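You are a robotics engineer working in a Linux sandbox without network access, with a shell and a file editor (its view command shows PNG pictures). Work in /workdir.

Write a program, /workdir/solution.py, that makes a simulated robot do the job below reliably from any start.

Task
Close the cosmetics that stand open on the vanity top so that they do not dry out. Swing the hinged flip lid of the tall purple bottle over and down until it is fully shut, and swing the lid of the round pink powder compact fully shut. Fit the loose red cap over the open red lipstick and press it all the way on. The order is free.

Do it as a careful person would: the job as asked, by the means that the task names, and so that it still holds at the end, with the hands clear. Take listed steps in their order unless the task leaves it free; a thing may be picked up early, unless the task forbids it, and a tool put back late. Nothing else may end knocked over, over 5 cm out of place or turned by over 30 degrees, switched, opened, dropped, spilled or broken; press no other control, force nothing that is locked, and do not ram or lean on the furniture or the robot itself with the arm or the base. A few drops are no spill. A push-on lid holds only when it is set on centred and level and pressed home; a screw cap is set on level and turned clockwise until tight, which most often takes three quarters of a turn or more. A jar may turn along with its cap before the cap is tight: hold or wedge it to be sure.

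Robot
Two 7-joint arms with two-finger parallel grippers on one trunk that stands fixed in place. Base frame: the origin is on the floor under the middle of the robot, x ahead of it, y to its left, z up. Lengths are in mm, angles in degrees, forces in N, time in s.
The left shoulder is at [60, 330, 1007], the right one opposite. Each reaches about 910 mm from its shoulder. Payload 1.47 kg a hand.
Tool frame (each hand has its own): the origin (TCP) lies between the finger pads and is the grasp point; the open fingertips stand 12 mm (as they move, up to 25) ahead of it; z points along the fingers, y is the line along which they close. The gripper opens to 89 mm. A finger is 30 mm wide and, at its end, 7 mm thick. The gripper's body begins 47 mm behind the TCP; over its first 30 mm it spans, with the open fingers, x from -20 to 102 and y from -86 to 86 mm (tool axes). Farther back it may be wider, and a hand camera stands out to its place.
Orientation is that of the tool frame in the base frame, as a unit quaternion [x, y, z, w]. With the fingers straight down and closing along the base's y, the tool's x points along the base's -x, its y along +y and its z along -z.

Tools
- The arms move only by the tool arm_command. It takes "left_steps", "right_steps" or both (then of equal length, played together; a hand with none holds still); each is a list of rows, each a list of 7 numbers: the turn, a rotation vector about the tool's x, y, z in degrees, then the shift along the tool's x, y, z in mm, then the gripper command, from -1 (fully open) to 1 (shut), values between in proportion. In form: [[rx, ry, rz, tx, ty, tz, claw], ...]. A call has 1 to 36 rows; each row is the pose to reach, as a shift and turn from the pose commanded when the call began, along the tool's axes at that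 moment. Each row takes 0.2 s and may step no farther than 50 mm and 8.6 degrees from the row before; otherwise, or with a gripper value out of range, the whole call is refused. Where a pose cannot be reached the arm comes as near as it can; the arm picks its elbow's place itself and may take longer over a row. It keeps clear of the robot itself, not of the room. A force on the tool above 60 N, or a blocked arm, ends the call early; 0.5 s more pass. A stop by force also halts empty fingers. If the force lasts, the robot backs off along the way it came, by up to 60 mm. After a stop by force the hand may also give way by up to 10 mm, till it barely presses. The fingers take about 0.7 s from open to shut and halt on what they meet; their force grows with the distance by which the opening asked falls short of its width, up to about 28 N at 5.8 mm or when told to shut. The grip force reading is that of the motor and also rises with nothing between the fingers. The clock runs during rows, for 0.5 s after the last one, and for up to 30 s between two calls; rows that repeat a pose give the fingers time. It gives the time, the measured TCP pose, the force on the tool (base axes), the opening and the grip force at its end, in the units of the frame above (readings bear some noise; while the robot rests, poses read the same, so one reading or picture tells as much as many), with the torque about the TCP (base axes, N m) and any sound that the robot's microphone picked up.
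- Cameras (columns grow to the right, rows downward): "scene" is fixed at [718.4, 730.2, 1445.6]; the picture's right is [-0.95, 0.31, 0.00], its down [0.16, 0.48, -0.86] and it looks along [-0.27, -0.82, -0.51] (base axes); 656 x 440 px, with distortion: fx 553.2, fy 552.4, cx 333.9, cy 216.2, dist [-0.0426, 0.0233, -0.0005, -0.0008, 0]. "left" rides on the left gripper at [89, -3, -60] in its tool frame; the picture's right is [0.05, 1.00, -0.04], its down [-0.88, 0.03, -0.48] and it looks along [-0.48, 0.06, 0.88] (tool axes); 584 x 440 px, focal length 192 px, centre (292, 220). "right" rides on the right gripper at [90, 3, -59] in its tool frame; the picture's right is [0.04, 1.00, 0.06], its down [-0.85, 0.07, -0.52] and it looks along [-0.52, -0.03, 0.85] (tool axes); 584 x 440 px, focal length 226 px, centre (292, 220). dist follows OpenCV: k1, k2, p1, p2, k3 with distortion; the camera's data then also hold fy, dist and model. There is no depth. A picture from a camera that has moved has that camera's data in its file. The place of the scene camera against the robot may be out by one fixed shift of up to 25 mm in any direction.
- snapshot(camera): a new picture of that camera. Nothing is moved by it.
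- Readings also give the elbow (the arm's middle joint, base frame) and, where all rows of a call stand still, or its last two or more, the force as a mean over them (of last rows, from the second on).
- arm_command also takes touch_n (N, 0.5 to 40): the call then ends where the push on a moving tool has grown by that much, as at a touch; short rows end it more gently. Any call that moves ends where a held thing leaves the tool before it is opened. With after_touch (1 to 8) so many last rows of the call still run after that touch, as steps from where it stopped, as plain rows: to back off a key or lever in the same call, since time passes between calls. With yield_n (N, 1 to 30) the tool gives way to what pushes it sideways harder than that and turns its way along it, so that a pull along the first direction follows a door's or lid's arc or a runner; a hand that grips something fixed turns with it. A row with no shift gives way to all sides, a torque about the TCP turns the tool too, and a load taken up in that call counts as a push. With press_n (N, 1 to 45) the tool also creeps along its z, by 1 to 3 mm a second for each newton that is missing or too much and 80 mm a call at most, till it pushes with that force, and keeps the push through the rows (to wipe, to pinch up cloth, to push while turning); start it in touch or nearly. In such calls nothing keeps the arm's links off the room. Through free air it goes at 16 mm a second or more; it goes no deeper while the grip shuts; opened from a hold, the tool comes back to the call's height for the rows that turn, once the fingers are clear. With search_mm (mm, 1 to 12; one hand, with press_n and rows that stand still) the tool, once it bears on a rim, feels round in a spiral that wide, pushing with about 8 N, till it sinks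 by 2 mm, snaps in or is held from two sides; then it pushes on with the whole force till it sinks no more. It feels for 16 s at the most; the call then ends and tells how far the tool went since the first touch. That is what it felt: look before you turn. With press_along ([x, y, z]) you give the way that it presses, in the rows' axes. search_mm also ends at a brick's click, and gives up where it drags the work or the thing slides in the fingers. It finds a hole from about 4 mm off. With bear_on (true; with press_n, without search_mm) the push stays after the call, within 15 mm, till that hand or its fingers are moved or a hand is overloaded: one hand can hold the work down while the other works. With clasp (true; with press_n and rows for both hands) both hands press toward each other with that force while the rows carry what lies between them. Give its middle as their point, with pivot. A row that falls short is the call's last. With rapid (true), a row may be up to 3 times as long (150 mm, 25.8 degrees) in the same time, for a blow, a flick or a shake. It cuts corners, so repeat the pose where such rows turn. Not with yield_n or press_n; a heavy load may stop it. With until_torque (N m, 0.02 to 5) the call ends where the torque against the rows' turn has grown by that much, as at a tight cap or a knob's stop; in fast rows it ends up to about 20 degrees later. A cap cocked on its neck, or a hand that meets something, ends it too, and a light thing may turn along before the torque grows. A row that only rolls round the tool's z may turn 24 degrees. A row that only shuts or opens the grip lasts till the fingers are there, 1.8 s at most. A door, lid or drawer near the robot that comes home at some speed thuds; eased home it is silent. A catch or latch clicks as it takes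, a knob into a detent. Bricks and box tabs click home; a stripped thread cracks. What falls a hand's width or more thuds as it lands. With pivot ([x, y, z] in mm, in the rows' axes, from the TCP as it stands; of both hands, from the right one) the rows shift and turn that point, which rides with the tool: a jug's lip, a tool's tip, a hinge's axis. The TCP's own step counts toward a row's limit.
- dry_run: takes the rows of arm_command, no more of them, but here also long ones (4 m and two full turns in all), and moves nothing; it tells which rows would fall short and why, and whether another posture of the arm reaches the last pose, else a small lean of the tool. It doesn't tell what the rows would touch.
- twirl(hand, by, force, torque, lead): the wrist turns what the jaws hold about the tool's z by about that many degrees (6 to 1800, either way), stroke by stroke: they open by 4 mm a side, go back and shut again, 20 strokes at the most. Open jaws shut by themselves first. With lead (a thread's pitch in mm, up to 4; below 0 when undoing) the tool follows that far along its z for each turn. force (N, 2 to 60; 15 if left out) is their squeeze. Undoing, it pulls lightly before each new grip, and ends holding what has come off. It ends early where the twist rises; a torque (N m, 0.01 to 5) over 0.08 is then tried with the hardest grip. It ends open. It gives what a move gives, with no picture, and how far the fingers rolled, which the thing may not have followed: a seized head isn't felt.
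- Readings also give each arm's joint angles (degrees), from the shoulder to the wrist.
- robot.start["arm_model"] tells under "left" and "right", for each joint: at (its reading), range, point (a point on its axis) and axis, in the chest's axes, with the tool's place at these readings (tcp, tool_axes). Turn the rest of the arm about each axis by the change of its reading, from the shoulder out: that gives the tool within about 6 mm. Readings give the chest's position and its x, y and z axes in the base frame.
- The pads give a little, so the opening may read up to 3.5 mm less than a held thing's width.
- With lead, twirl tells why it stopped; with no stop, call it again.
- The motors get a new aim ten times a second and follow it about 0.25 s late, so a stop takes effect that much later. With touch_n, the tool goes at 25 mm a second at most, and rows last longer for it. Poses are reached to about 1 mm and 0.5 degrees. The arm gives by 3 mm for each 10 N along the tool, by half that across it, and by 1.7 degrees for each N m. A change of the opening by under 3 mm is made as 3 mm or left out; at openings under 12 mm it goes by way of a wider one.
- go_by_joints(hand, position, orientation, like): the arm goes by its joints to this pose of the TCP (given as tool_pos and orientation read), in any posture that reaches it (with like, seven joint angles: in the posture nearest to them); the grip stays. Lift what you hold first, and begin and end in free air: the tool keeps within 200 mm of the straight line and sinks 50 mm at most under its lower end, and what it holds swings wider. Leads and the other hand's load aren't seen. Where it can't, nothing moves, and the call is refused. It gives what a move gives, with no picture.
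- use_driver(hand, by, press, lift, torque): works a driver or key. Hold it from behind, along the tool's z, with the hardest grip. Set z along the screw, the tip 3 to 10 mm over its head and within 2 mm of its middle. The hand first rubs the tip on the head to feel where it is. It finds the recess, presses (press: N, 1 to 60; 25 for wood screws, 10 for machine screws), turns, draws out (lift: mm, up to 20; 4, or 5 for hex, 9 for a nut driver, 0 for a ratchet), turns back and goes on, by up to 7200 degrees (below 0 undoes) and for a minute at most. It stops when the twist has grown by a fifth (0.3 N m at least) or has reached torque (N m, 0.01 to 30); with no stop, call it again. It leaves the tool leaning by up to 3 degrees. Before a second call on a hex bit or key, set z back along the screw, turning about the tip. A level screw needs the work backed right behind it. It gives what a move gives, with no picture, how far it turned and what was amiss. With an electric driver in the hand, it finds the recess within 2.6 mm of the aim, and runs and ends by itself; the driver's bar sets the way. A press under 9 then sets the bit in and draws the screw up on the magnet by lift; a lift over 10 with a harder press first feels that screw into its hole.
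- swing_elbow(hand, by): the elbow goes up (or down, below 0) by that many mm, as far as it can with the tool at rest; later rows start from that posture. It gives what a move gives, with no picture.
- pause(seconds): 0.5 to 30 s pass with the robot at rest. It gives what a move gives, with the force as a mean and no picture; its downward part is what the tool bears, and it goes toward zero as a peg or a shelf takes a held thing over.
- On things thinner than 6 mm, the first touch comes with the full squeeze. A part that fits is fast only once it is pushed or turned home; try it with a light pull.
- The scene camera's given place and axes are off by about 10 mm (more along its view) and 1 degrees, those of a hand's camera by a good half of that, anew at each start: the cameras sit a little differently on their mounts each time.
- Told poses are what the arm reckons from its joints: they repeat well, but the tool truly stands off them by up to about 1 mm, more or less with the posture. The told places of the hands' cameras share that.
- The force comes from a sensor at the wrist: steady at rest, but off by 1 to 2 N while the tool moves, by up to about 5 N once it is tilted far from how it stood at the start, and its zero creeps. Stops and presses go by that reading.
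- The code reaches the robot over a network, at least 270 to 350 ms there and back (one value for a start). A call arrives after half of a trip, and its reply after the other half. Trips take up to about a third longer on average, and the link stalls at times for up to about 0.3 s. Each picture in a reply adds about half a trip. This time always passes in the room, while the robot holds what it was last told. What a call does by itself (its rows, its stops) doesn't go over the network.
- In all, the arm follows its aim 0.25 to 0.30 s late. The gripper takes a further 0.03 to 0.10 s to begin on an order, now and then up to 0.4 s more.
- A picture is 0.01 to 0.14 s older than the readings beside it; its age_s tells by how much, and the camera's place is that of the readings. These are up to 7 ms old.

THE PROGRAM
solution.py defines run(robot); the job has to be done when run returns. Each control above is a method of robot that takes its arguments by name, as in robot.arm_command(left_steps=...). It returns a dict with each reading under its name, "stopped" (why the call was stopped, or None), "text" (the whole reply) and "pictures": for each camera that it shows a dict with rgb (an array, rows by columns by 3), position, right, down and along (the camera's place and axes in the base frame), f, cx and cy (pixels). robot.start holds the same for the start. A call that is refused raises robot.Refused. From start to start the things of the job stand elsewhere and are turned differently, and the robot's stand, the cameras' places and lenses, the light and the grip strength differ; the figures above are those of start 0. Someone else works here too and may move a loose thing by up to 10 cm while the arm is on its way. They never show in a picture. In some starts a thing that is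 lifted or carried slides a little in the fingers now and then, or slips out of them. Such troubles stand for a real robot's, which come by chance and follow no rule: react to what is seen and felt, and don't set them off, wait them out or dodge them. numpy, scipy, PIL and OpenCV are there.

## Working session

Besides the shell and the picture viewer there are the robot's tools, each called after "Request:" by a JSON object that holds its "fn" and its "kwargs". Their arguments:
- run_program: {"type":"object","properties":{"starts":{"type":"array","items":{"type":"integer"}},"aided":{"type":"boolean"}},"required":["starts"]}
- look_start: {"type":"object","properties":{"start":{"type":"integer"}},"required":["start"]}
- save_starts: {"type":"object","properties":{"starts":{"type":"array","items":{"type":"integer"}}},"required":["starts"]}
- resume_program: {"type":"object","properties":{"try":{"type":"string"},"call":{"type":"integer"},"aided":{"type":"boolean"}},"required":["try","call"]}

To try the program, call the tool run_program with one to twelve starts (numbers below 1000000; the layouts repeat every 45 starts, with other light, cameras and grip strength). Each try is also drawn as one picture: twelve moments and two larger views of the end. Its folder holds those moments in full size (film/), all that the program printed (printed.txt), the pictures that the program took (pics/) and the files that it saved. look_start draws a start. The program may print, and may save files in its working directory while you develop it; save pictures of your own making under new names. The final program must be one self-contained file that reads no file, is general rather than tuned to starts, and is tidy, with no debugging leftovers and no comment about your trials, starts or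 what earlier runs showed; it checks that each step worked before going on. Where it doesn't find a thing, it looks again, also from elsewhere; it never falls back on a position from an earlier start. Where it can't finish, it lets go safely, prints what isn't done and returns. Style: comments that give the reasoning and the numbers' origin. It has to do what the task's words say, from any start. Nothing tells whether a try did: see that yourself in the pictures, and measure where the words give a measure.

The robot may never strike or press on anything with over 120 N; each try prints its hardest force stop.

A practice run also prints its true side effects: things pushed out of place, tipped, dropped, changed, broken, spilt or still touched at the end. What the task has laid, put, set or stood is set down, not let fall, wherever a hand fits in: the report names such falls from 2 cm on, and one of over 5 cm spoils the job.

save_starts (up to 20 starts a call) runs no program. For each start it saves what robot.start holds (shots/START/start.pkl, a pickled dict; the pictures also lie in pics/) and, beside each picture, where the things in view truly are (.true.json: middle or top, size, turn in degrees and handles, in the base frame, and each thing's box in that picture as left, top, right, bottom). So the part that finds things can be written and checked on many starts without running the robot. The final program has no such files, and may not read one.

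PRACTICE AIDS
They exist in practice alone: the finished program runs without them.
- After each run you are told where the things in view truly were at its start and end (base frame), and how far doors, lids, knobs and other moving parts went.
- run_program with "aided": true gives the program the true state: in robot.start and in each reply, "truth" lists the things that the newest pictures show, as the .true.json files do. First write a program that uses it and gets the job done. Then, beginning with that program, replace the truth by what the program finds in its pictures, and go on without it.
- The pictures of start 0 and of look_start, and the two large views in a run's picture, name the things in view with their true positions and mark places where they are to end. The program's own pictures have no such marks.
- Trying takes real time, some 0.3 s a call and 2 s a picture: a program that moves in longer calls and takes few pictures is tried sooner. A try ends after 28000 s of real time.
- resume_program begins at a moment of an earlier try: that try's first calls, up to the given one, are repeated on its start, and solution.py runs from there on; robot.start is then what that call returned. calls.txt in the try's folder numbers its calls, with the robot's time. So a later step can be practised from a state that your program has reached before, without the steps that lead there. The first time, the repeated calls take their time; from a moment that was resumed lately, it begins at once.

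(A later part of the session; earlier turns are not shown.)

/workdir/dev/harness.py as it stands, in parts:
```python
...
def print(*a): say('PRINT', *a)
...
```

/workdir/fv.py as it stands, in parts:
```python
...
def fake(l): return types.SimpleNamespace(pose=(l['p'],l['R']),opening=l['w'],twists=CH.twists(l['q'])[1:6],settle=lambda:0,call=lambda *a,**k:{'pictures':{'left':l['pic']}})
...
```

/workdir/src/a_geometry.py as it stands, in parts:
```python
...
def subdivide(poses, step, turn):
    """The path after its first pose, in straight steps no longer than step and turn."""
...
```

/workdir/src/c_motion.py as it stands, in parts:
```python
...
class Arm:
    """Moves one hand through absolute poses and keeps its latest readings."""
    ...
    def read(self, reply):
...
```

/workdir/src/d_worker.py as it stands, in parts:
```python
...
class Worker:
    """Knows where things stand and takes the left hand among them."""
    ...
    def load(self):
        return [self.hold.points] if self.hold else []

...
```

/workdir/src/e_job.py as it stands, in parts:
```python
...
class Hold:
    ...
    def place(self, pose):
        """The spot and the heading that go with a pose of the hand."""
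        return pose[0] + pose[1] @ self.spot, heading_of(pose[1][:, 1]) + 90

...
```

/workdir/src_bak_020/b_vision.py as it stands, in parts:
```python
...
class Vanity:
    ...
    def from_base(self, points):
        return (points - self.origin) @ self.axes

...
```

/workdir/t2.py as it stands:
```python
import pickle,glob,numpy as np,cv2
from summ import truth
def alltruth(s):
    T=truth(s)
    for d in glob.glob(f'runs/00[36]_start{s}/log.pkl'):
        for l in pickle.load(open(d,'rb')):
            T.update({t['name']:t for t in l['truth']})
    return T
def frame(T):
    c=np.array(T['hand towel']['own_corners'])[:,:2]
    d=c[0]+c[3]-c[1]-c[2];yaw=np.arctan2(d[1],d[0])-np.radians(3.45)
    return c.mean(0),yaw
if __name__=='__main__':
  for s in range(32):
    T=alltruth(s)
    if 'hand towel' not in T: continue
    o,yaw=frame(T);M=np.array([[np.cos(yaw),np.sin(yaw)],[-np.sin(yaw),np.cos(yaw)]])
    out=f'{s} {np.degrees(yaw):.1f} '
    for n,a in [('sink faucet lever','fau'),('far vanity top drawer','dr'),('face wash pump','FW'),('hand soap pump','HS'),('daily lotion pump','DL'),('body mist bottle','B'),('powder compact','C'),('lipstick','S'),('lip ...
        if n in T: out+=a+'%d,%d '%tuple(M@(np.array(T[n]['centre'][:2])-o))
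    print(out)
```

Request:
{"fn": "run_program", "kwargs": {"starts": [33,35,37,90,92,93,95,96,97,99,101,121], "aided": true}}

```text
start 33: the program ran to its end; ended at 236 s after 164 calls; force stops 0; side effects: none; picture: runs/024_start33/film.png
truly, at the start (base frame, mm): body mist flip lid middle [807.0, 49.0, 1015.0], turned to 130.0 degrees (shut 0.0, open 150.0); compact lid middle [624.0, 205.0, 870.0], turned to 91.3 degrees (shut 0.0, open 120.0); lipstick middle [677.0, 128.0, 859.0], turned 47.0 degrees; lipstick cap middle [593.0, -28.0, 848.0], turned -166.0 degrees
truly, at the end (base frame, mm): body mist flip lid middle [807.0, 18.0, 1008.0], turned to -0.0 degrees (shut 0.0, open 150.0); compact lid middle [604.0, 173.0, 840.0], turned to -0.0 degrees (shut 0.0, open 120.0); lipstick middle [676.0, 127.0, 859.0], turned 46.0 degrees; lipstick cap middle [676.0, 127.0, 876.0], turned 178.0 degrees; powder compact middle [604.0, 173.0, 831.0], turned -31.0 degrees; face wash pump middle [844.0, 93.0, 984.0], slid to -0.0 (shut 0.0, open 14.0)
truly, parts that move: body mist flip lid turns from 0 (shut) to 150 (open) degrees: 130 at the start, -0 to 130 on the way, -0 at the end; compact lid turns from 0 (shut) to 120 (open) degrees: 91.3 at the start, -0 to 91.4 on the way, -0 at the end; face wash pump slides from 0 (shut) to 14 (open) mm: -0 at the start, -0 to -0 on the way, -0 at the end; hand soap pump slides from 0 (shut) to 14 (open) mm: -0 at the start, -0 to -0 on the way, -0 at the end; daily lotion pump slides from 0 (shut) to 14 (open) mm: -0 at the start, -0 to -0 on the way, -0 at the end; far vanity top drawer slides from 0 (shut) to 379 (open) mm: 0 at the start, 0 to 0 on the way, 0 at the end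; sink faucet lever turns from 0 (shut) to 30 (open) degrees: -0 at the start, -0 to -0 on the way, -0 at the end; sink drain rod slides from 0 (shut) to 16 (open) mm: -0 at the start, -0 to -0 on the way, -0 at the end
The compact is closed.
The bottle is closed.
The lipstick is closed.

start 35: the program ran to its end; ended at 270 s after 163 calls; force stops 0; side effects: none; picture: runs/024_start35/film.png
truly, at the start (base frame, mm): body mist flip lid middle [765.0, 71.0, 1011.0], turned to 139.8 degrees (shut 0.0, open 150.0); compact lid middle [606.0, 100.0, 871.0], turned to 100.0 degrees (shut 0.0, open 120.0); lipstick middle [571.0, -96.0, 858.0], turned 158.0 degrees
truly, at the end (base frame, mm): body mist flip lid middle [759.0, 39.0, 1006.0], turned to -0.0 degrees (shut 0.0, open 150.0); compact lid middle [595.0, 57.0, 839.0], turned to -0.0 degrees (shut 0.0, open 120.0); lipstick middle [572.0, -96.0, 858.0], turned 157.0 degrees
truly, parts that move: body mist flip lid turns from 0 (shut) to 150 (open) degrees: 139.8 at the start, -0 to 139.8 on the way, -0 at the end; compact lid turns from 0 (shut) to 120 (open) degrees: 100 at the start, -0 to 100.1 on the way, -0 at the end; face wash pump slides from 0 (shut) to 14 (open) mm: -0 at the start, -0 to -0 on the way, -0 at the end; daily lotion pump slides from 0 (shut) to 14 (open) mm: -0 at the start, -0 to -0 on the way, -0 at the end; far vanity top drawer slides from 0 (shut) to 379 (open) mm: 0 at the start, 0 to 0 on the way, 0 at the end; hand soap pump slides from 0 (shut) to 14 (open) mm: -0 at the start, -0 to -0 on the way, -0 at the end; sink faucet lever turns from 0 (shut) to 30 (open) degrees: -0 at the start, -0 to -0 on the way, -0 at the end; sink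 drain rod slides from 0 (shut) to 16 (open) mm: -0 at the start, -0 to -0 on the way, -0 at the end
The compact is closed.
The bottle is closed.
The lipstick is closed.

start 37: the program ran to its end; ended at 433 s after 293 calls; force stops 0; side effects: none; picture: runs/024_start37/film.png
truly, at the start (base frame, mm): body mist flip lid middle [721.0, 36.0, 1003.0], turned to 141.0 degrees (shut 0.0, open 150.0); compact lid middle [586.0, 114.0, 860.0], turned to 100.0 degrees (shut 0.0, open 120.0); lipstick middle [478.0, -76.0, 850.0], turned -160.0 degrees; lipstick cap middle [539.0, 11.0, 839.0], turned 179.0 degrees; hand towel middle [727.0, -187.0, 960.0], its own corners [[845.0, -177.0, 804.0], [598.0, -164.0, 828.0], [618.0, -197.0, 807.0], [861.0, -212.0, 840.0]], 11% lying open; powder compact middle [605.0, 75.0, 822.0], turned 27.0 degrees
truly, at the end (base frame, mm): body mist flip lid middle [695.0, 17.0, 999.0], turned to -0.0 degrees (shut 0.0, open 150.0); compact lid middle [605.0, 75.0, 831.0], turned to -0.0 degrees (shut 0.0, open 120.0); lipstick middle [477.0, -76.0, 850.0], turned -160.0 degrees; face wash pump middle [796.0, 53.0, 976.0], slid to -0.0 (shut 0.0, open 14.0); body mist bottle middle [696.0, 17.0, 906.0], turned -57.0 degrees; lipstick cap middle [477.0, -76.0, 868.0], turned -176.0 degrees; daily lotion pump middle [832.0, -26.0, 1020.0], slid to -0.0 (shut 0.0, open 14.0); powder compact middle [605.0, 75.0, 822.0], turned 26.0 degrees
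truly, parts that move: body mist flip lid turns from 0 (shut) to 150 (open) degrees: 141 at the start, -0 to 141 on the way, -0 at the end; compact lid turns from 0 (shut) to 120 (open) degrees: 100 at the start, -0 to 100.6 on the way, -0 at the end; face wash pump slides from 0 (shut) to 14 (open) mm: -0 at the start, -0 to -0 on the way, -0 at the end; daily lotion pump slides from 0 (shut) to 14 (open) mm: -0 at the start, -0 to -0 on the way, -0 at the end; sink faucet lever turns from 0 (shut) to 30 (open) degrees: -0 at the start, -0 to -0 on the way, -0 at the end; hand soap pump slides from 0 (shut) to 14 (open) mm: -0 at the start, -0 to -0 on the way, -0 at the end; far vanity top drawer slides from 0 (shut) to 379 (open) mm: 0 at the start, 0 to 0 on the way, 0 at the end; sink drain rod slides from 0 (shut) to 16 (open) mm: -0 at the start, -0 to -0 on the way, -0 at the end
Setback: stopped in row 4 (left hand): the held thing left the tool; the commanded pose is now the measured one.
Setback: the cap is not in the fingers.
The compact is closed.
The bottle is closed.
The lipstick is closed.

start 90: the program ran to its end; ended at 252 s after 164 calls; force stops 0; side effects: none; picture: runs/024_start90/film.png
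truly, at the start (base frame, mm): body mist flip lid middle [733.0, 208.0, 1006.0], turned to 137.9 degrees (shut 0.0, open 150.0); compact lid middle [549.0, 237.0, 864.0], turned to 100.0 degrees (shut 0.0, open 120.0); lipstick middle [678.0, 158.0, 852.0], turned -60.0 degrees; lipstick cap middle [558.0, 28.0, 841.0], turned -125.0 degrees; powder compact middle [541.0, 191.0, 824.0], turned -9.0 degrees
truly, at the end (base frame, mm): body mist flip lid middle [757.0, 186.0, 1001.0], turned to -0.0 degrees (shut 0.0, open 150.0); compact lid middle [540.0, 190.0, 833.0], turned to -0.0 degrees (shut 0.0, open 120.0); lipstick middle [678.0, 157.0, 852.0], turned -58.0 degrees; face wash pump middle [813.0, 146.0, 977.0], slid to -0.0 (shut 0.0, open 14.0); lipstick cap middle [678.0, 157.0, 869.0], turned -124.0 degrees; powder compact middle [540.0, 190.0, 824.0], turned -9.0 degrees; body mist bottle middle [756.0, 186.0, 908.0], turned 48.0 degrees
truly, parts that move: body mist flip lid turns from 0 (shut) to 150 (open) degrees: 137.9 at the start, -0 to 137.9 on the way, -0 at the end; compact lid turns from 0 (shut) to 120 (open) degrees: 100 at the start, -0 to 100 on the way, -0 at the end; face wash pump slides from 0 (shut) to 14 (open) mm: -0 at the start, -0 to -0 on the way, -0 at the end; hand soap pump slides from 0 (shut) to 14 (open) mm: -0 at the start, -0 to -0 on the way, -0 at the end; daily lotion pump slides from 0 (shut) to 14 (open) mm: -0 at the start, -0 to -0 on the way, -0 at the end; far vanity top drawer slides from 0 (shut) to 379 (open) mm: 0 at the start, 0 to 0 on the way, 0 at the end; sink faucet lever turns from 0 (shut) to 30 (open) degrees: -0 at the start, -0 to -0 on the way, -0 at the end; sink drain rod slides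 from 0 (shut) to 16 (open) mm: -0 at the start, -0 to -0 on the way, -0 at the end
The compact is closed.
The bottle is closed.
The lipstick is closed.

start 92: the program ran to its end; ended at 250 s after 169 calls; force stops 0; side effects: none; picture: runs/024_start92/film.png
truly, at the start (base frame, mm): body mist flip lid middle [803.0, 94.0, 1017.0], turned to 130.0 degrees (shut 0.0, open 150.0); compact lid middle [539.0, 171.0, 873.0], turned to 92.1 degrees (shut 0.0, open 120.0); lipstick middle [625.0, -17.0, 861.0], turned -159.0 degrees
truly, at the end (base frame, mm): body mist flip lid middle [785.0, 69.0, 1010.0], turned to -0.0 degrees (shut 0.0, open 150.0); compact lid middle [560.0, 139.0, 842.0], turned to -0.0 degrees (shut 0.0, open 120.0); lipstick middle [625.0, -16.0, 861.0], turned -159.0 degrees; lipstick cap middle [625.0, -16.0, 879.0], turned -174.0 degrees; powder compact middle [560.0, 139.0, 833.0], turned 35.0 degrees; face wash pump middle [839.0, 123.0, 987.0], slid to -0.0 (shut 0.0, open 14.0); hand towel middle [773.0, -80.0, 971.0], its own corners [[886.0, -48.0, 815.0], [642.0, -80.0, 839.0], [667.0, -109.0, 818.0], [909.0, -80.0, 851.0]], 11% lying open
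truly, parts that move: body mist flip lid turns from 0 (shut) to 150 (open) degrees: 130 at the start, -0 to 130 on the way, -0 at the end; compact lid turns from 0 (shut) to 120 (open) degrees: 92.1 at the start, -0 to 92.6 on the way, -0 at the end; face wash pump slides from 0 (shut) to 14 (open) mm: -0 at the start, -0 to -0 on the way, -0 at the end; hand soap pump slides from 0 (shut) to 14 (open) mm: -0 at the start, -0 to -0 on the way, -0 at the end; daily lotion pump slides from 0 (shut) to 14 (open) mm: -0 at the start, -0 to -0 on the way, -0 at the end; far vanity top drawer slides from 0 (shut) to 379 (open) mm: 0 at the start, 0 to 0 on the way, 0 at the end; sink faucet lever turns from 0 (shut) to 30 (open) degrees: -0 at the start, -0 to -0 on the way, -0 at the end; sink drain rod slides from 0 (shut) to 16 (open) mm: -0 at the start, -0 to -0 on the way, -0 at the end
The compact is closed.
The bottle is closed.
The lipstick is closed.

start 93: the program ran to its end; ended at 263 s after 164 calls; force stops 0; side effects: none; picture: runs/024_start93/film.png
truly, at the start (base frame, mm): body mist flip lid middle [850.0, 148.0, 999.0], turned to 130.0 degrees (shut 0.0, open 150.0); compact lid middle [623.0, 239.0, 857.0], turned to 108.1 degrees (shut 0.0, open 120.0); lipstick middle [769.0, 30.0, 843.0], turned -172.0 degrees; lipstick cap middle [574.0, -18.0, 832.0], turned -165.0 degrees
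truly, at the end (base frame, mm): body mist flip lid middle [827.0, 128.0, 992.0], turned to -0.0 degrees (shut 0.0, open 150.0); compact lid middle [595.0, 193.0, 826.0], turned to -0.0 degrees (shut 0.0, open 120.0); lipstick middle [769.0, 29.0, 843.0], turned -171.0 degrees; powder compact middle [595.0, 193.0, 816.0], turned -34.0 degrees
truly, parts that move: body mist flip lid turns from 0 (shut) to 150 (open) degrees: 130 at the start, -0 to 130 on the way, -0 at the end; compact lid turns from 0 (shut) to 120 (open) degrees: 108.1 at the start, -0 to 108.4 on the way, -0 at the end; face wash pump slides from 0 (shut) to 14 (open) mm: -0 at the start, -0 to -0 on the way, -0 at the end; daily lotion pump slides from 0 (shut) to 14 (open) mm: -0 at the start, -0 to -0 on the way, -0 at the end; far vanity top drawer slides from 0 (shut) to 379 (open) mm: 0 at the start, 0 to 0 on the way, 0 at the end; sink faucet lever turns from 0 (shut) to 30 (open) degrees: -0 at the start, -0 to -0 on the way, -0 at the end; hand soap pump slides from 0 (shut) to 14 (open) mm: -0 at the start, -0 to -0 on the way, -0 at the end; sink drain rod slides from 0 (shut) to 16 (open) mm: -0 at the start, -0 to -0 on the way, -0 at the end
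The compact is closed.
The bottle is closed.
The lipstick is closed.

start 95: the program ran to its end; ended at 232 s after 161 calls; force stops 0; side effects: none; picture: runs/024_start95/film.png
truly, at the start (base frame, mm): body mist flip lid middle [785.0, 65.0, 1008.0], turned to 137.7 degrees (shut 0.0, open 150.0); compact lid middle [599.0, 212.0, 865.0], turned to 107.3 degrees (shut 0.0, open 120.0); lipstick middle [583.0, 46.0, 854.0], turned -16.0 degrees
truly, at the end (base frame, mm): body mist flip lid middle [767.0, 38.0, 1003.0], turned to -0.0 degrees (shut 0.0, open 150.0); compact lid middle [626.0, 167.0, 836.0], turned to -0.0 degrees (shut 0.0, open 120.0); lipstick middle [583.0, 45.0, 854.0], turned -16.0 degrees; lipstick cap middle [583.0, 45.0, 872.0], turned 142.0 degrees; powder compact middle [626.0, 167.0, 826.0], turned 31.0 degrees
truly, parts that move: body mist flip lid turns from 0 (shut) to 150 (open) degrees: 137.7 at the start, -0 to 137.7 on the way, -0 at the end; compact lid turns from 0 (shut) to 120 (open) degrees: 107.3 at the start, -0 to 107.3 on the way, -0 at the end; face wash pump slides from 0 (shut) to 14 (open) mm: -0 at the start, -0 to -0 on the way, -0 at the end; daily lotion pump slides from 0 (shut) to 14 (open) mm: -0 at the start, -0 to -0 on the way, -0 at the end; hand soap pump slides from 0 (shut) to 14 (open) mm: -0 at the start, -0 to -0 on the way, -0 at the end; sink faucet lever turns from 0 (shut) to 30 (open) degrees: -0 at the start, -0 to -0 on the way, -0 at the end; sink drain rod slides from 0 (shut) to 16 (open) mm: -0 at the start, -0 to -0 on the way, -0 at the end; sink stopper slides from 0 (shut) to 16 (open) mm: 0 at the start, 0 to 0 on the way, 0 at the end
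The compact is closed.
The bottle is closed.
The lipstick is closed.

start 96: the program ran to its end; ended at 317 s after 209 calls; force stops 0; side effects: none; picture: runs/024_start96/film.png
truly, at the start (base frame, mm): body mist flip lid middle [740.0, 131.0, 1018.0], turned to 119.0 degrees (shut 0.0, open 150.0); compact lid middle [566.0, 164.0, 871.0], turned to 103.7 degrees (shut 0.0, open 120.0); lipstick middle [670.0, 102.0, 859.0], turned 120.0 degrees; lipstick cap middle [559.0, -18.0, 848.0], turned 151.0 degrees; hand towel middle [763.0, -116.0, 969.0], its own corners [[880.0, -96.0, 813.0], [633.0, -103.0, 837.0], [656.0, -134.0, 816.0], [899.0, -130.0, 849.0]], 11% lying open; powder compact middle [565.0, 115.0, 831.0], turned -1.0 degrees
truly, at the end (base frame, mm): body mist flip lid middle [757.0, 107.0, 1008.0], turned to -0.0 degrees (shut 0.0, open 150.0); compact lid middle [566.0, 115.0, 841.0], turned to -0.0 degrees (shut 0.0, open 120.0); lipstick middle [669.0, 103.0, 859.0], turned 120.0 degrees; lipstick cap middle [669.0, 103.0, 877.0], turned 119.0 degrees; powder compact middle [566.0, 115.0, 831.0], turned -1.0 degrees; body mist bottle middle [756.0, 108.0, 915.0], turned 34.0 degrees
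truly, parts that move: body mist flip lid turns from 0 (shut) to 150 (open) degrees: 119 at the start, -0 to 119 on the way, -0 at the end; compact lid turns from 0 (shut) to 120 (open) degrees: 103.7 at the start, -0 to 104.2 on the way, -0 at the end; face wash pump slides from 0 (shut) to 14 (open) mm: -0 at the start, -0 to -0 on the way, -0 at the end; daily lotion pump slides from 0 (shut) to 14 (open) mm: -0 at the start, -0 to -0 on the way, -0 at the end; hand soap pump slides from 0 (shut) to 14 (open) mm: -0 at the start, -0 to -0 on the way, -0 at the end; far vanity top drawer slides from 0 (shut) to 379 (open) mm: 0 at the start, 0 to 0 on the way, 0 at the end; sink faucet lever turns from 0 (shut) to 30 (open) degrees: -0 at the start, -0 to -0 on the way, -0 at the end; sink drain rod slides from 0 (shut) to 16 (open) mm: -0 at the start, -0 to -0 on the way, -0 at the end
Setback: the fingers slid before the cap snapped on.
The compact is closed.
The bottle is closed.
The lipstick is closed.

start 97: the program ran to its end; ended at 261 s after 167 calls; force stops 0; side effects: none; picture: runs/024_start97/film.png
truly, at the start (base frame, mm): body mist flip lid middle [757.0, 187.0, 1003.0], turned to 139.8 degrees (shut 0.0, open 150.0); compact lid middle [616.0, 203.0, 862.0], turned to 102.5 degrees (shut 0.0, open 120.0); lipstick middle [733.0, 98.0, 850.0], turned -123.0 degrees; lipstick cap middle [536.0, 74.0, 839.0], turned 139.0 degrees; powder compact middle [589.0, 163.0, 822.0], turned -34.0 degrees
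truly, at the end (base frame, mm): body mist flip lid middle [756.0, 155.0, 999.0], turned to -0.0 degrees (shut 0.0, open 150.0); compact lid middle [588.0, 162.0, 832.0], turned to -0.0 degrees (shut 0.0, open 120.0); lipstick middle [733.0, 98.0, 850.0], turned -123.0 degrees; hand towel middle [779.0, -19.0, 960.0], its own corners [[891.0, 16.0, 804.0], [648.0, -23.0, 828.0], [674.0, -51.0, 807.0], [915.0, -15.0, 840.0]], 11% lying open; body mist bottle middle [756.0, 156.0, 906.0], turned -2.0 degrees
truly, parts that move: body mist flip lid turns from 0 (shut) to 150 (open) degrees: 139.8 at the start, -0 to 139.8 on the way, -0 at the end; compact lid turns from 0 (shut) to 120 (open) degrees: 102.5 at the start, -0 to 102.7 on the way, -0 at the end; face wash pump slides from 0 (shut) to 14 (open) mm: -0 at the start, -0 to -0 on the way, -0 at the end; daily lotion pump slides from 0 (shut) to 14 (open) mm: -0 at the start, -0 to -0 on the way, -0 at the end; hand soap pump slides from 0 (shut) to 14 (open) mm: -0 at the start, -0 to -0 on the way, -0 at the end; far vanity top drawer slides from 0 (shut) to 379 (open) mm: 0 at the start, 0 to 0 on the way, 0 at the end; sink faucet lever turns from 0 (shut) to 30 (open) degrees: -0 at the start, -0 to -0 on the way, -0 at the end; sink drain rod slides from 0 (shut) to 16 (open) mm: -0 at the start, -0 to -0 on the way, -0 at the end
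The compact is closed.
The bottle is closed.
The lipstick is closed.

start 99: the program ran to its end; ended at 255 s after 162 calls; force stops 0; side effects: none; picture: runs/024_start99/film.png
truly, at the start (base frame, mm): body mist flip lid middle [800.0, -25.0, 1013.0], turned to 121.9 degrees (shut 0.0, open 150.0); compact lid middle [570.0, 98.0, 867.0], turned to 96.5 degrees (shut 0.0, open 120.0); lipstick middle [669.0, -62.0, 855.0], turned -23.0 degrees
truly, at the end (base frame, mm): body mist flip lid middle [777.0, -44.0, 1004.0], turned to -0.0 degrees (shut 0.0, open 150.0); compact lid middle [602.0, 68.0, 836.0], turned to -0.0 degrees (shut 0.0, open 120.0); lipstick middle [668.0, -61.0, 855.0], turned -23.0 degrees; powder compact middle [602.0, 68.0, 827.0], turned 48.0 degrees
truly, parts that move: body mist flip lid turns from 0 (shut) to 150 (open) degrees: 121.9 at the start, -0 to 121.9 on the way, -0 at the end; compact lid turns from 0 (shut) to 120 (open) degrees: 96.5 at the start, -0 to 96.5 on the way, -0 at the end; face wash pump slides from 0 (shut) to 14 (open) mm: -0 at the start, -0 to -0 on the way, -0 at the end; far vanity top drawer slides from 0 (shut) to 379 (open) mm: 0 at the start, 0 to 0 on the way, 0 at the end; daily lotion pump slides from 0 (shut) to 14 (open) mm: -0 at the start, -0 to -0 on the way, -0 at the end; sink faucet lever turns from 0 (shut) to 30 (open) degrees: -0 at the start, -0 to -0 on the way, -0 at the end; hand soap pump slides from 0 (shut) to 14 (open) mm: -0 at the start, -0 to -0 on the way, -0 at the end; sink drain rod slides from 0 (shut) to 16 (open) mm: -0 at the start, -0 to -0 on the way, -0 at the end
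The compact is closed.
The bottle is closed.
The lipstick is closed.

start 101: the program ran to its end; ended at 248 s after 164 calls; force stops 0; side effects: none; picture: runs/024_start101/film.png
truly, at the start (base frame, mm): body mist flip lid middle [650.0, 213.0, 1001.0], turned to 141.5 degrees (shut 0.0, open 150.0); compact lid middle [557.0, 296.0, 856.0], turned to 106.9 degrees (shut 0.0, open 120.0); lipstick middle [548.0, 13.0, 848.0], turned -75.0 degrees
truly, at the end (base frame, mm): body mist flip lid middle [679.0, 196.0, 997.0], turned to -0.0 degrees (shut 0.0, open 150.0); compact lid middle [537.0, 254.0, 829.0], turned to -0.0 degrees (shut 0.0, open 120.0); lipstick middle [549.0, 13.0, 848.0], turned -77.0 degrees; face wash pump middle [773.0, 167.0, 974.0], slid to -0.0 (shut 0.0, open 14.0); body mist bottle middle [678.0, 196.0, 904.0], turned 58.0 degrees; lipstick cap middle [549.0, 13.0, 866.0], turned 146.0 degrees; powder compact middle [537.0, 254.0, 820.0], turned -26.0 degrees; daily lotion pump middle [875.0, 121.0, 1018.0], slid to -0.0 (shut 0.0, open 14.0); hand towel middle [756.0, -43.0, 958.0], its own corners [[870.0, -14.0, 802.0], [625.0, -41.0, 826.0], [650.0, -70.0, 805.0], [892.0, -46.0, 838.0]], 11% lying open
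truly, parts that move: body mist flip lid turns from 0 (shut) to 150 (open) degrees: 141.5 at the start, -0 to 141.5 on the way, -0 at the end; compact lid turns from 0 (shut) to 120 (open) degrees: 106.9 at the start, -0 to 106.9 on the way, -0 at the end; face wash pump slides from 0 (shut) to 14 (open) mm: -0 at the start, -0 to -0 on the way, -0 at the end; daily lotion pump slides from 0 (shut) to 14 (open) mm: -0 at the start, -0 to -0 on the way, -0 at the end; hand soap pump slides from 0 (shut) to 14 (open) mm: -0 at the start, -0 to -0 on the way, -0 at the end; sink faucet lever turns from 0 (shut) to 30 (open) degrees: -0 at the start, -0 to -0 on the way, -0 at the end; far vanity top drawer slides from 0 (shut) to 379 (open) mm: 0 at the start, 0 to 0 on the way, 0 at the end; sink stopper slides from 0 (shut) to 16 (open) mm: 0 at the start, 0 to 0 on the way, 0 at the end
The compact is closed.
The bottle is closed.
The lipstick is closed.

start 121: the program ran to its end; ended at 274 s after 218 calls; force stops 0; side effects: none; picture: runs/024_start121/film.png
truly, at the start (base frame, mm): body mist flip lid middle [734.0, 71.0, 999.0], turned to 136.1 degrees (shut 0.0, open 150.0); compact lid middle [628.0, 172.0, 853.0], turned to 107.2 degrees (shut 0.0, open 120.0); lipstick middle [614.0, -30.0, 845.0], turned -177.0 degrees
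truly, at the end (base frame, mm): body mist flip lid middle [757.0, 49.0, 994.0], turned to -0.0 degrees (shut 0.0, open 150.0); compact lid middle [657.0, 135.0, 825.0], turned to -0.0 degrees (shut 0.0, open 120.0); lipstick middle [612.0, -30.0, 845.0], turned -176.0 degrees; lipstick cap middle [612.0, -30.0, 862.0], turned -128.0 degrees
truly, parts that move: body mist flip lid turns from 0 (shut) to 150 (open) degrees: 136.1 at the start, -0 to 136.1 on the way, -0 at the end; compact lid turns from 0 (shut) to 120 (open) degrees: 107.2 at the start, -0 to 107.9 on the way, -0 at the end; face wash pump slides from 0 (shut) to 14 (open) mm: -0 at the start, -0 to -0 on the way, -0 at the end; daily lotion pump slides from 0 (shut) to 14 (open) mm: -0 at the start, -0 to -0 on the way, -0 at the end; far vanity top drawer slides from 0 (shut) to 379 (open) mm: 0 at the start, 0 to 0 on the way, 0 at the end; hand soap pump slides from 0 (shut) to 14 (open) mm: -0 at the start, -0 to -0 on the way, -0 at the end; sink faucet lever turns from 0 (shut) to 30 (open) degrees: -0 at the start, -0 to -0 on the way, -0 at the end; sink drain rod slides from 0 (shut) to 16 (open) mm: -0 at the start, -0 to -0 on the way, -0 at the end
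The compact is closed.
The bottle is closed.
The lipstick is closed.
```

```bash
cd /workdir && cat > endstate.py <<'E'
import pickle,glob,sys
for p in sorted(glob.glob(f'runs/{sys.argv[1]}*/log.pkl')):
    T=pickle.load(open(p,'rb'))[-1]['truth'];T0=pickle.load(open(p.replace('log','truth0'),'rb'))
    l,c=T['lipstick'],T['lipstick cap']
    mv=[(n[:9],round(sum((a-b)**2 for a,b in zip(T[n]['centre'][:2],T0[n]['centre'][:2]))**.5),round(T[n]['yaw']-T0[n]['yaw'])) for n in('lipstick','powder compact','body mist bottle')]
    print(p.split('/')[1],'mouth',c['foot_top_z'][0]-l['foot_top_z'][0],'tilt',c['tilt'],'lids',T['compact lid']['now'],T['body mist flip lid']['now'],mv,'clicks',open(p.replace('log.pkl','trace.txt')).read().count('heard'))
E
python3 endstate.py 024; grep -n -B8 -A14 "left the tool" runs/024_start37/trace.txt | cut -c1-230 | head -40
```

```text
024_start101 mouth 29.0 tilt 0 lids -0.0 -0.0 [('lipstick', 1, -2), ('powder co', 1, 0), ('body mist', 0, 0)] clicks 3
024_start121 mouth 28.0 tilt 0 lids -0.0 -0.0 [('lipstick', 2, 1), ('powder co', 0, 0), ('body mist', 0, 0)] clicks 3
024_start33 mouth 28.0 tilt 0 lids -0.0 -0.0 [('lipstick', 1, -1), ('powder co', 2, -1), ('body mist', 0, 0)] clicks 3
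024_start35 mouth 28.0 tilt 0 lids -0.0 -0.0 [('lipstick', 1, -1), ('powder co', 3, 0), ('body mist', 0, 0)] clicks 3
024_start37 mouth 29.0 tilt 0 lids -0.0 -0.0 [('lipstick', 1, 0), ('powder co', 0, -1), ('body mist', 2, 0)] clicks 3
024_start90 mouth 28.0 tilt 0 lids -0.0 -0.0 [('lipstick', 1, 2), ('powder co', 1, 0), ('body mist', 0, 0)] clicks 3
024_start92 mouth 29.0 tilt 0 lids -0.0 -0.0 [('lipstick', 1, 0), ('powder co', 2, 0), ('body mist', 0, 0)] clicks 3
024_start93 mouth 29.0 tilt 0 lids -0.0 -0.0 [('lipstick', 1, 1), ('powder co', 2, -1), ('body mist', 1, 0)] clicks 3
024_start95 mouth 29.0 tilt 0 lids -0.0 -0.0 [('lipstick', 1, 0), ('powder co', 2, 0), ('body mist', 1, -1)] clicks 3
024_start96 mouth 29.0 tilt 0 lids -0.0 -0.0 [('lipstick', 1, 0), ('powder co', 1, 0), ('body mist', 0, 0)] clicks 3
024_start97 mouth 28.0 tilt 0 lids -0.0 -0.0 [('lipstick', 0, 0), ('powder co', 1, 1), ('body mist', 1, 0)] clicks 3
024_start99 mouth 29.0 tilt 0 lids -0.0 -0.0 [('lipstick', 1, 0), ('powder co', 1, 1), ('body mist', 0, 0)] clicks 3
86- chose take_cap 0 3.3  h-9 t10 [ 44  17 -10 108  -2  46  27] cpu 0.2
87-133 mv 189.7 [536.6, 10.2, 904.2] h-8 t10 F [0.0, 0.1, -0.1] w 36.1 q [44, 17, -9, 108, -2, 45, 26]    
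88-  fit confirm cap [19] q1.00 [539.1  10.1 817.9  -2.3  -0.    0.1] d [ 0.5 -0.1 -0. ] err [ 0.1 -0.9  0.9 -2.3 -0.   0.1]
89-  fit take_cap cap [17, 18, 19] q1.00 [538.7  10.1 817.7  -2.3  -0.    0.1] d [ 0.1 -0.  -0.2] err [-0.3 -0.9  0.7 -2.3 -0.   0.1]
90-136 mv 193.8 [536.3, 9.8, 859.6] h-8 t10 F [0.1, -0.2, 0.2] w 36.1 q [43, 21, -9, 111, -1, 39, 26]    
91-137 mv 195.2 [536.4, 9.8, 860.0] h-9 t10 F [0.3, 0.0, -0.1] w 19.9 q [43, 21, -9, 111, -1, 39, 26]     |ipstick cap [539, 10, 839, 0, 179.0]
92-140 mv 198.8 [537.1, 9.7, 904.9] h-9 t10 F [0.3, -0.1, 0.0] w 19.9 q [43, 17, -9, 108, -2, 45, 26]     |ipstick cap [540, 10, 884, 0, 179.0]
93- plans fit_cap [1.2 1.2 1.3] 21 joints [-0.07, -0.02, 0.07, -0.02, 0.02]
94:142 mv 200.8 [477.6, 20.2, 965.0] h-9 t10 F [0.2, 0.0, 0.1] w 0.0 q [46, 3, -8, 115, -5, 52, 31]   ['stopped in row 4: the held thing left the tool']  |ipstick cap [577, -1, 828, 90, -109.0]
95:PRINT Setback: stopped in row 4 (left hand): the held thing left the tool; the commanded pose is now the measured one.
96- plans put_down [4.1 4.3 4.3] 285 joints [-0.07, -0.02, 0.07, -0.02, 0.02]
97-144 mv 202.9 [508.8, 18.3, 905.1] h-9 t10 F [0.3, 0.1, -0.3] w 0.0 q [44, 12, -8, 115, -3, 44, 28]    
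98- chose put_down 0 4.1  h-9 t10 [ 44  12  -8 115  -4  44  29] cpu 0.1
99-PRINT Setback: the cap is not in the fingers.
100-146 mv 205.7 [508.7, 18.2, 1118.9] h-9 t10 F [0.1, -0.1, -0.1] w 0.0 q [43, 6, -7, 86, -3, 77, 26]    
101-147 mv 207.7 [481.4, 123.0, 1247.0] h-26 t39 F [0.0, 0.0, 0.4] w 0.0 q [26, -26, 0, 113, 0, 52, 0]    
102-149 mv 210.5 [490.5, 77.8, 1071.6] h-27 t34 F [0.0, -0.1, 0.5] w 0.0 q [26, -19, 4, 133, -1, 30, 4]    
103-153 mv 215.8 [692.9, 163.3, 1065.7] h-87 t45 F [-0.1, 0.0, -0.1] w 0.0 q [15, 33, -25, 67, 58, 87, -99]    
104-157 mv 221.2 [603.4, 9.6, 1099.0] h-27 t25 F [0.0, -0.1, 0.2] w 0.0 q [63, 13, -37, 91, 8, 53, -1]    
105- found [21, 22, 23] {'bottle': [-1, 0, 0, 1, 1, 0], 'compact': [0, -1, 1, 4, 1, -1], 'cap': [20, -7, 15, 0, 2, 0], 'lipstick': [-1, 0, 3, 0, 0, 0]} cpu 4
106-161 mv 230.5 [474.1, 46.4, 877.4] h-51 t25 F [0.1, 0.0, 0.3] w 0.0 q [63, 2, -28, 139, 30, 16, -44]    
107-165 mv 235.2 [600.2, 95.1, 905.7] h-92 t45 F [-0.2, 0.0, -0.3] w 0.0 q [34, 27, -30, 102, 65, 69, -120]    
108-  fit inspect cap [24, 25] q1.00 [596.8  -8.8 827.  161.9  90.3   0. ] d [ 0.1 -0.  -0.2] err [ 19.8  -6.8  15.  161.9   2.3   0. ]
109-169 mv 241.1 [574.7, -5.3, 972.1] h-11 t4 F [0.2, 0.3, 0.0] w 0.0 q [71, 34, -51, 83, 26, 70, 5]    
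```

```bash
cd /workdir && awk '/chose fit_cap/{f=1} f' runs/024_start121/trace.txt | sed 's/ q \[[^]]*\]//' | cut -c1-190 | head -70
```

```text
 chose fit_cap 0 1.0  h-17 t10 [ -1  29  44  95 -28  57  35] cpu 0.0
  fit confirm lipstick [21] q0.86 [613.4 -29.4 812.1   3.3  -0.    0.1] d [-0.7  0.6 -0. ] err [-0.6  0.6  0.1  3.3 -0.   0.1]
181 mv 218.8 [612.2, -29.1, 934.7] h-16 t10 F [-0.2, 0.6, 0.4] w 19.6     |ipstick cap [613, -30, 914, 2, -128.0]
182 mv 220.3 [612.3, -29.3, 928.8] h-16 t10 F [-0.5, 0.4, 0.4] w 19.6 touch_n [-0.05, -0.06, 0.0]   |ipstick cap [613, -30, 908, 2, -128.0]
183 mv 221.7 [612.5, -29.3, 922.9] h-18 t9 F [0.0, 0.5, 0.5] w 19.6 touch_n [-0.07, 0.02, 0.0]   |ipstick cap [613, -30, 902, 3, -128.0]
184 mv 223.2 [612.0, -29.5, 914.4] h-16 t10 F [-0.2, 0.4, 0.4] w 19.6 touch_n [-0.05, -0.02, 0.0]   |ipstick cap [613, -30, 894, 2, -128.0]
185 mv 224.6 [613.0, -28.8, 906.9] h-17 t9 F [0.0, 0.3, 0.1] w 19.6     |ipstick cap [614, -29, 886, 3, -128.0]
186 mv 225.7 [612.1, -29.7, 905.3] h-16 t10 F [-0.2, 0.4, 0.1] w 19.6     |ipstick cap [613, -30, 885, 2, -128.0]
187 mv 227.5 [612.7, -30.1, 900.8] h-16 t10 F [0.2, 0.5, 1.0] w 19.6 touch_n [-0.04, 0.03, 0.0] ['stopped in row 5: TOUCH']  |ipstick cap [613, -31, 880, 2, -128.0]
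188 mv 228.9 [612.8, -30.1, 900.8] h-16 t10 F [0.0, 0.4, 0.9] w 19.6 touch_n [-0.08, -0.01, 0.0] ['stopped in row 3: TOUCH']  |ipstick cap [614, -31, 880, 2, -128.0]
189 mv 230.2 [613.5, -29.8, 900.0] h-16 t10 F [0.6, 1.0, 5.1] w 19.6 press [-0.02, -0.08, 0.01]   |ipstick cap [615, -30, 879, 2, -128.0]
190 mv 231.5 [613.4, -29.5, 895.1] h-17 t10 F [2.9, 2.9, 11.3] w 19.6 press [0.06, -0.17, 0.0]   |ipstick cap [614, -30, 874, 2, -128.0]
191 mv 233.5 [612.2, -29.7, 895.8] h-16 t10 F [-0.4, 0.6, 0.4] w 19.6 press [-0.08, -0.03, 0.0]   |lipstick [612, -30, 845, 1, -176.0] |ipstick cap [613, -30, 875, 2, -128.0]
192 mv 234.9 [613.0, -29.5, 894.5] h-16 t10 F [-0.1, 0.4, 0.1] w 19.6 touch_n [-0.05, -0.01, 0.0] ['stopped in row 3: TOUCH']  |lipstick [613, -30, 845, 2, -176.0] |ipstick cap [614, -30, 87
193 mv 236.5 [612.8, -29.9, 890.4] h-16 t10 F [-0.2, 0.6, 0.4] w 19.6 touch_n [-0.08, -0.02, -0.01] ['stopped in row 4: TOUCH']  |ipstick cap [613, -30, 870, 2, -128.0]
194 mv 238.5 [613.1, -30.0, 884.5] h-16 t10 F [-0.1, 0.7, 0.9] w 19.6 touch_n [-0.05, -0.02, 0.0] ['stopped in row 6: TOUCH']  |lipstick [613, -31, 845, 2, -176.0] |ipstick cap [614, -31, 86
195 mv 239.9 [612.9, -29.7, 884.5] h-16 t10 F [-0.3, 0.6, 1.1] w 19.6 touch_n [-0.09, -0.06, 0.0] ['stopped in row 3: TOUCH']  |lipstick [613, -30, 845, 2, -176.0]
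196 mv 241.2 [612.8, -30.1, 883.5] h-17 t10 F [-1.8, 1.1, 5.9] w 19.6 press [-0.04, 0.03, 0.0] ['heard: snap']  |lipstick [613, -31, 845, 2, -176.0] |ipstick cap [614, -31, 863, 2, -128.0]
197 mv 243.1 [612.9, -30.2, 883.5] h-16 t10 F [-0.4, 0.7, 2.4] w 19.6 press [-0.06, -0.02, 0.0]  
198 mv 244.3 [612.8, -29.8, 882.2] h-17 t10 F [-0.3, 0.3, 0.1] w 35.6     |lipstick [612, -30, 845, 0, -176.0] |ipstick cap [612, -30, 862, 0, -128.0]
199 mv 246.2 [612.6, -30.3, 933.0] h-17 t10 F [0.0, 0.5, 0.1] w 35.6    
201 mv 248.8 [579.6, 19.3, 1112.7] h-17 t9 F [-0.3, 0.4, 0.3] w 35.6    
202 mv 250.8 [492.2, 147.8, 1246.2] h-22 t39 F [-0.3, 0.6, 0.2] w 35.6    
203 mv 252.0 [492.9, 147.0, 1246.9] h-22 t40 F [-0.2, 0.5, 0.1] w 0.0    
205 mv 254.7 [566.6, 100.2, 1064.8] h-1 t44 F [-0.2, 0.5, 0.2] w 0.0    
209 mv 259.8 [739.3, 241.4, 1072.9] h-60 t34 F [-0.2, 0.4, -0.2] w 0.0    
213 mv 264.5 [672.9, 59.7, 1101.5] h-20 t25 F [-0.3, 0.3, 0.1] w 0.0    
 found [22, 23, 24] {'bottle': [0, 0, 2, -1, 1, -1], 'compact': [0, 0, 0, 4, -2, 0], 'capped lipstick': [0, 0, 1, 0, 0, 0]} cpu 4
217 mv 272.2 [673.2, 60.2, 1113.3] h-20 t25 F [0.0, 0.7, 0.3] w 0.0    
218 mv 274.2 [492.8, 147.5, 1246.4] h-22 t39 F [-0.3, 0.4, 0.4] w 0.0    
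PRINT The compact is closed.
PRINT The bottle is closed.
PRINT The lipstick is closed.
cpu 19.053106325
```

```bash
cd /workdir && cat sim.py simall.sh; grep -n "ipstick cap" runs/024_start121/trace.txt | sed 's/ q \[[^]]*\]//' | cut -c1-190 | head -4; grep -c " dry " runs/024_start121/trace.txt
```

```text
"""offline planner check: fake robot on own kinematics, things from truth"""
import glob,pickle,sys,time,os,traceback
import solution as S
from solution import *
from builtins import print
from t2 import alltruth,frame
from t4 import toW
def layout(s):
    T=alltruth(s) if os.path.exists(f'shots/{s}') else {}
    for f in sorted(glob.glob(f'runs/*_start{s}/truth0.pkl')): T={**pickle.load(open(f,'rb')),**T}
    for f in sorted(glob.glob(f'runs/00[67]_start{s}/log.pkl')):
        for l in pickle.load(open(f,'rb')):
            t=l.get('truth') or {};T={**(t if isinstance(t,dict) else {x['name']:x for x in t}),**T}
    return T
class Fake:
    class Refused(Exception): pass
    def __init__(f,s):
        f.start=pickle.load(open(f'shots/{s}/start.pkl','rb'));f.c=Chain(f.start,"left");f.q=np.array(f.start['left_joint angles']);f.w=89;f.n=0
    def rep(f):
        p,_,R=f.c.place(f.q[None]);r=dict(f.start);r.update({'left_tool_pos':p[0,-1],'left_orientation':Rotation.from_matrix(R[0]).as_quat(),'left_joint angles':f.q,'left_gripper_width':f.w,'right_tool_pos':[330,-470,1290],'stopped':None,'text':'heard: click'});return r
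    def arm_command(f,left_steps=None,**k):
        if left_steps:
            p,_,R=f.c.place(f.q[None]);p,R=p[0,-1],R[0];path=[(p+R@r[3:6],R@rotation(r[:3])) for r in left_steps]
            f.q=f.c.along(f.q,path+path[-1:]*2)[-1];w=(1-left_steps[-1][6])*44.5;st=[x.name for x in traceback.extract_stack()]
            if 'set_opening' in st: who=st[st.index('set_opening')-1];f.w=max(w,7 if who=='swing_by_pinch' else 32 if who=='make_room' else 0 if who=='start_best' else 20.5)
        return f.rep()
    def dry_run(f,**k): return {'text':''}
    def pause(f,**k): return f.rep()
    def go_by_joints(f,like,**k): f.q=np.array(like);f.n+=1;return f.rep()
def simulate(s,change=None,verbose=False):
    T=layout(s);ts=S.tstate(T);ts.pop('capped lipstick',0)
    if len(ts)<4: return print(s,'incomplete')
    fake=Fake(s);van=Vanity(*toW(T)([-287,45,0]),np.degrees(frame(T)[1]));things={}
    for c in (Bottle,Compact,Lipstick,Cap): t=c([0,0,0]);t.state=ts[c.name];things[c.name]=t
    if change: change(things,van)
    v0=View(fake.start['pictures']['left'],Arm(fake,'left'),np.zeros(11))
    def look(c): c.views=[v0];return v0
    Camera.look=look;Vanity.find=classmethod(lambda c,v:van);Thing.fit=lambda *a,**k:1.0;Worker.check_places=lambda *a:0;Worker.confirm=lambda *a:v0;View.hide=lambda *a:0
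    def feel(a,p): a.follow([shifted(p,UP*8)]);return True
    Arm.feel_down=feel;Arm.press=lambda *a,**k:np.zeros(6)
    Hold.far_end=lambda h,v:0
    def rec(v,van,found,exp): found.update({t.name:t for t in exp} or things)
    S.recognise=rec
    S.OUT.clear();t0=time.time()
    try: S._run(fake)
    except Exception: S.say('PRINT CRASH',traceback.format_exc()[-600:] if verbose else traceback.format_exc().splitlines()[-1])
    o=[]
    for l in S.OUT:
        w=l.split()
        if verbose: print(l[:160])
        if w[0]=='chose' and w[1]!='look_from': o.append(f"{w[1][:4]} {w[3]} {[x for x in w if x[0]=='t'][-1]}")
        if w[0]=='PRINT' and w[1] not in('seat','home','slide','The') and w[1][0]!='{': o.append('!'+l[6:])
    print(s,' | '.join(o),'unw',fake.n,'%.0fs'%(time.time()-t0),flush=True)
if __name__=='__main__':
    for s in [int(a) for a in sys.argv[1:]] or range(32): simulate(s,verbose=len(sys.argv)==2)
export OMP_NUM_THREADS=1 OPENBLAS_NUM_THREADS=1; cd /workdir; (python3 sim.py $(seq 0 2 31) > /tmp/a.txt 2>&1 & python3 sim.py $(seq 1 2 31) > /tmp/b.txt 2>&1; wait); cat /tmp/a.txt /tmp/b.txt | grep -v incomplete | sort -n | cut -c1-220 | head -40
127:176 mv 213.2 [594.0, 32.2, 900.3] h-19 t10 F [0.0, 0.4, -0.1] w 20.3     |ipstick cap [595, 32, 879, 0, -123.0]
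129:178 mv 215.0 [564.7, -15.2, 934.5] h-17 t9 F [-0.2, 0.2, 0.1] w 20.0     |ipstick cap [566, -16, 913, 1, -125.0]
132:181 mv 218.8 [612.2, -29.1, 934.7] h-16 t10 F [-0.2, 0.6, 0.4] w 19.6     |ipstick cap [613, -30, 914, 2, -128.0]
133:182 mv 220.3 [612.3, -29.3, 928.8] h-16 t10 F [-0.5, 0.4, 0.4] w 19.6 touch_n [-0.05, -0.06, 0.0]   |ipstick cap [613, -30, 908, 2, -128.0]
48
```

```bash
cd /workdir && sed -i 's/Hold.far_end=lambda h,v:0/Hold.far_end=Hold.has_slid=lambda h,v:0/' sim.py && python3 - <<'E'
s=open('sim.py').read()
s=s.replace("    S.OUT.clear();t0","""    CAR.clear();Worker.__init__=init;Arm.follow=follow
    S.OUT.clear();t0""").replace("def simulate(","""CAR=[];_i=Worker.__init__;_f=Arm.follow;W=[]
def init(w,r): _i(w,r);W[:]=[w]
def follow(a,poses,*k,**kw):
    if W and W[0].hold: CAR.extend(W[0].vanity.from_base(W[0].hold.place(p)[0]) for p in subdivide([a.pose]+poses,5,9))
    return _f(a,poses,*k,**kw)
def simulate(""").replace("'unw',fake.n,","'carry',np.min(CAR,0)[:2].round(),np.max(CAR,0)[1:].round(),'cap',CAR[0][:2].round(),'lip',CAR[-1][:2].round(),")
open('sim.py','w').write(s)
E
sh simall.sh | sed 's/swin.*take/take/'; grep " dry " runs/024_start121/trace.txt | cut -c1-170 | sed -n '1p;10p;30p'; grep -v " dry " runs/024_start121/trace.txt | grep "chose" | cut -c1-100
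```

```text
0 take 5.0 t25 | fit_ 2.2 t25 carry [63. 77.] [232.  80.] cap [63. 77.] lip [197. 192.] 2s
1 take 3.0 t10 | fit_ 1.0 t10 carry [39. 87.] [115.  80.] cap [39. 87.] lip [112.  90.] 3s
2 take 6.3 t50 | fit_ 2.2 t50 carry [34. 27.] [77. 80.] cap [34. 56.] lip [135.  27.] 5s
3 take 4.2 t20 | fit_ 1.9 t20 carry [33. 55.] [108.  80.] cap [33. 55.] lip [230.  93.] 2s
4 take 3.1 t10 | fit_ 1.1 t10 carry [-11.  51.] [ 90. 105.] cap [101.  71.] lip [38. 51.] 2s
5 take 3.0 t10 | fit_ 1.0 t10 carry [17. 83.] [153. 140.] cap [115.  83.] lip [ 61. 130.] 2s
6 take 4.7 t15 | fit_ 2.1 t15 carry [77. 43.] [205.  80.] cap [77. 43.] lip [184. 167.] 2s
7 take 11.5 t60 | fit_ 6.9 t60 carry [41. 67.] [76. 80.] cap [41. 71.] lip [239.  76.] 2s
8 take 3.2 t10 | fit_ 1.0 t10 carry [62. 40.] [105.  80.] cap [62. 40.] lip [140.  82.] 2s
9 take 3.2 t15 | fit_ 1.1 t15 carry [60. 69.] [144.  80.] cap [ 60. 144.] lip [198.  69.] 2s
10 take 4.8 t25 | fit_ 2.1 t25 carry [24. 22.] [ 76. 105.] cap [50. 76.] lip [74. 22.] 2s
11 take 4.5 t20 | fit_ 2.0 t20 carry [21. 23.] [146.  80.] cap [ 62. 146.] lip [71. 23.] 3s
12 take 8.8 t45 | fit_ 4.2 t45 carry [63. 30.] [72. 80.] cap [63. 72.] lip [167.  30.] 3s
13 take 5.1 t40 | fit_ 1.7 t40 carry [106.  39.] [224. 105.] cap [106.  39.] lip [204. 182.] 2s
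14 take 4.3 t15 | fit_ 1.1 t15 carry [32. 61.] [166. 105.] cap [91. 72.] lip [ 99. 133.] 2s
15 take 3.4 t15 | fit_ 1.1 t15 carry [ 25. 126.] [218.  80.] cap [ 25. 126.] lip [154. 218.] 2s
16 take 3.4 t10 | fit_ 1.0 t10 carry [65. 37.] [159.  80.] cap [65. 37.] lip [121. 132.] 3s
17 take 3.4 t20 | fit_ 1.1 t20 carry [68. 59.] [103.  80.] cap [ 88. 103.] lip [114.  59.] 2s
18 take 5.2 t45 | fit_ 1.5 t45 carry [90. 89.] [135.  80.] cap [ 90. 135.] lip [214.  94.] 3s
19 take 3.7 t10 | fit_ 1.3 t10 carry [89. 74.] [196. 105.] cap [89. 74.] lip [142. 150.] 3s
20 take 4.8 t20 | fit_ 2.4 t20 carry [24. 20.] [130.  80.] cap [ 69. 130.] lip [74. 20.] 2s
21 take 3.7 t15 | fit_ 1.0 t15 carry [48. 89.] [136.  80.] cap [ 48. 136.] lip [94. 89.] 2s
22 take 4.0 t20 | fit_ 1.5 t20 carry [ 84. 143.] [252.  80.] cap [ 84. 143.] lip [186. 207.] 2s
23 take 5.5 t30 | fit_ 2.6 t30 carry [83. 75.] [226.  80.] cap [83. 75.] lip [192. 226.] 2s
24 take 4.8 t10 | fit_ 2.2 t10 carry [68. 31.] [78. 80.] cap [88. 75.] lip [68. 31.] 3s
25 take 5.4 t35 | fit_ 2.1 t35 carry [109.  81.] [243.  80.] cap [109.  81.] lip [210. 202.] 3s
26 take 8.1 t50 | fit_ 3.7 t50 carry [70. 19.] [113.  80.] cap [ 70. 113.] lip [239.  19.] 2s
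27 take 3.0 t10 | fit_ 1.0 t10 carry [54. 98.] [128.  80.] cap [ 54. 128.] lip [102.  98.] 2s
29 take 6.8 t55 | fit_ 2.7 t55 carry [114.  20.] [125.  80.] cap [114. 125.] lip [132.  20.] 3s
30 take 3.1 t10 | fit_ 1.1 t10 carry [-22.  59.] [ 84. 140.] cap [115.  69.] lip [26. 59.] 2s
31 take 3.1 t10 | fit_ 1.1 t10 carry [17. 56.] [118. 105.] cap [ 51. 118.] lip [66. 56.] 3s
46 dry  row 4, 5, 6, 7, 8 (row 4: joint 7 at its end (1 is at the shoulder); short by 1.0 mm and 23.0 degrees; another posture of 
55 dry  row 4, 5, 6, 7, 8 (row 4: joint 7 at its end (1 is at the shoulder); short by 1.0 mm and 23.0 degrees; another posture of 
75 dry  row 5, 6, 7, 8, 9 (row 5: joint 7 at its end (1 is at the shoulder); short by 1.0 mm and 20.0 degrees; another posture of 
 chose swing_by_pinch 0 3.3 58 h18 t43 [ 24   6   0 130 -71  30 -51] cpu 1.8
 chose push_shut 0 1.4  h11 t15 [26 20 -8 99 -6 48 34] cpu 0.4
 chose push_shut 0 1.9  h22 t45 [ 46  21 -21  91 -39  44  74] cpu 0.1
 chose take_cap 0 2.9  h-21 t10 [ -6  31  43  98 -29  52  26] cpu 0.2
 chose fit_cap 0 1.0  h-17 t10 [ -1  29  44  95 -28  57  35] cpu 0.0
```

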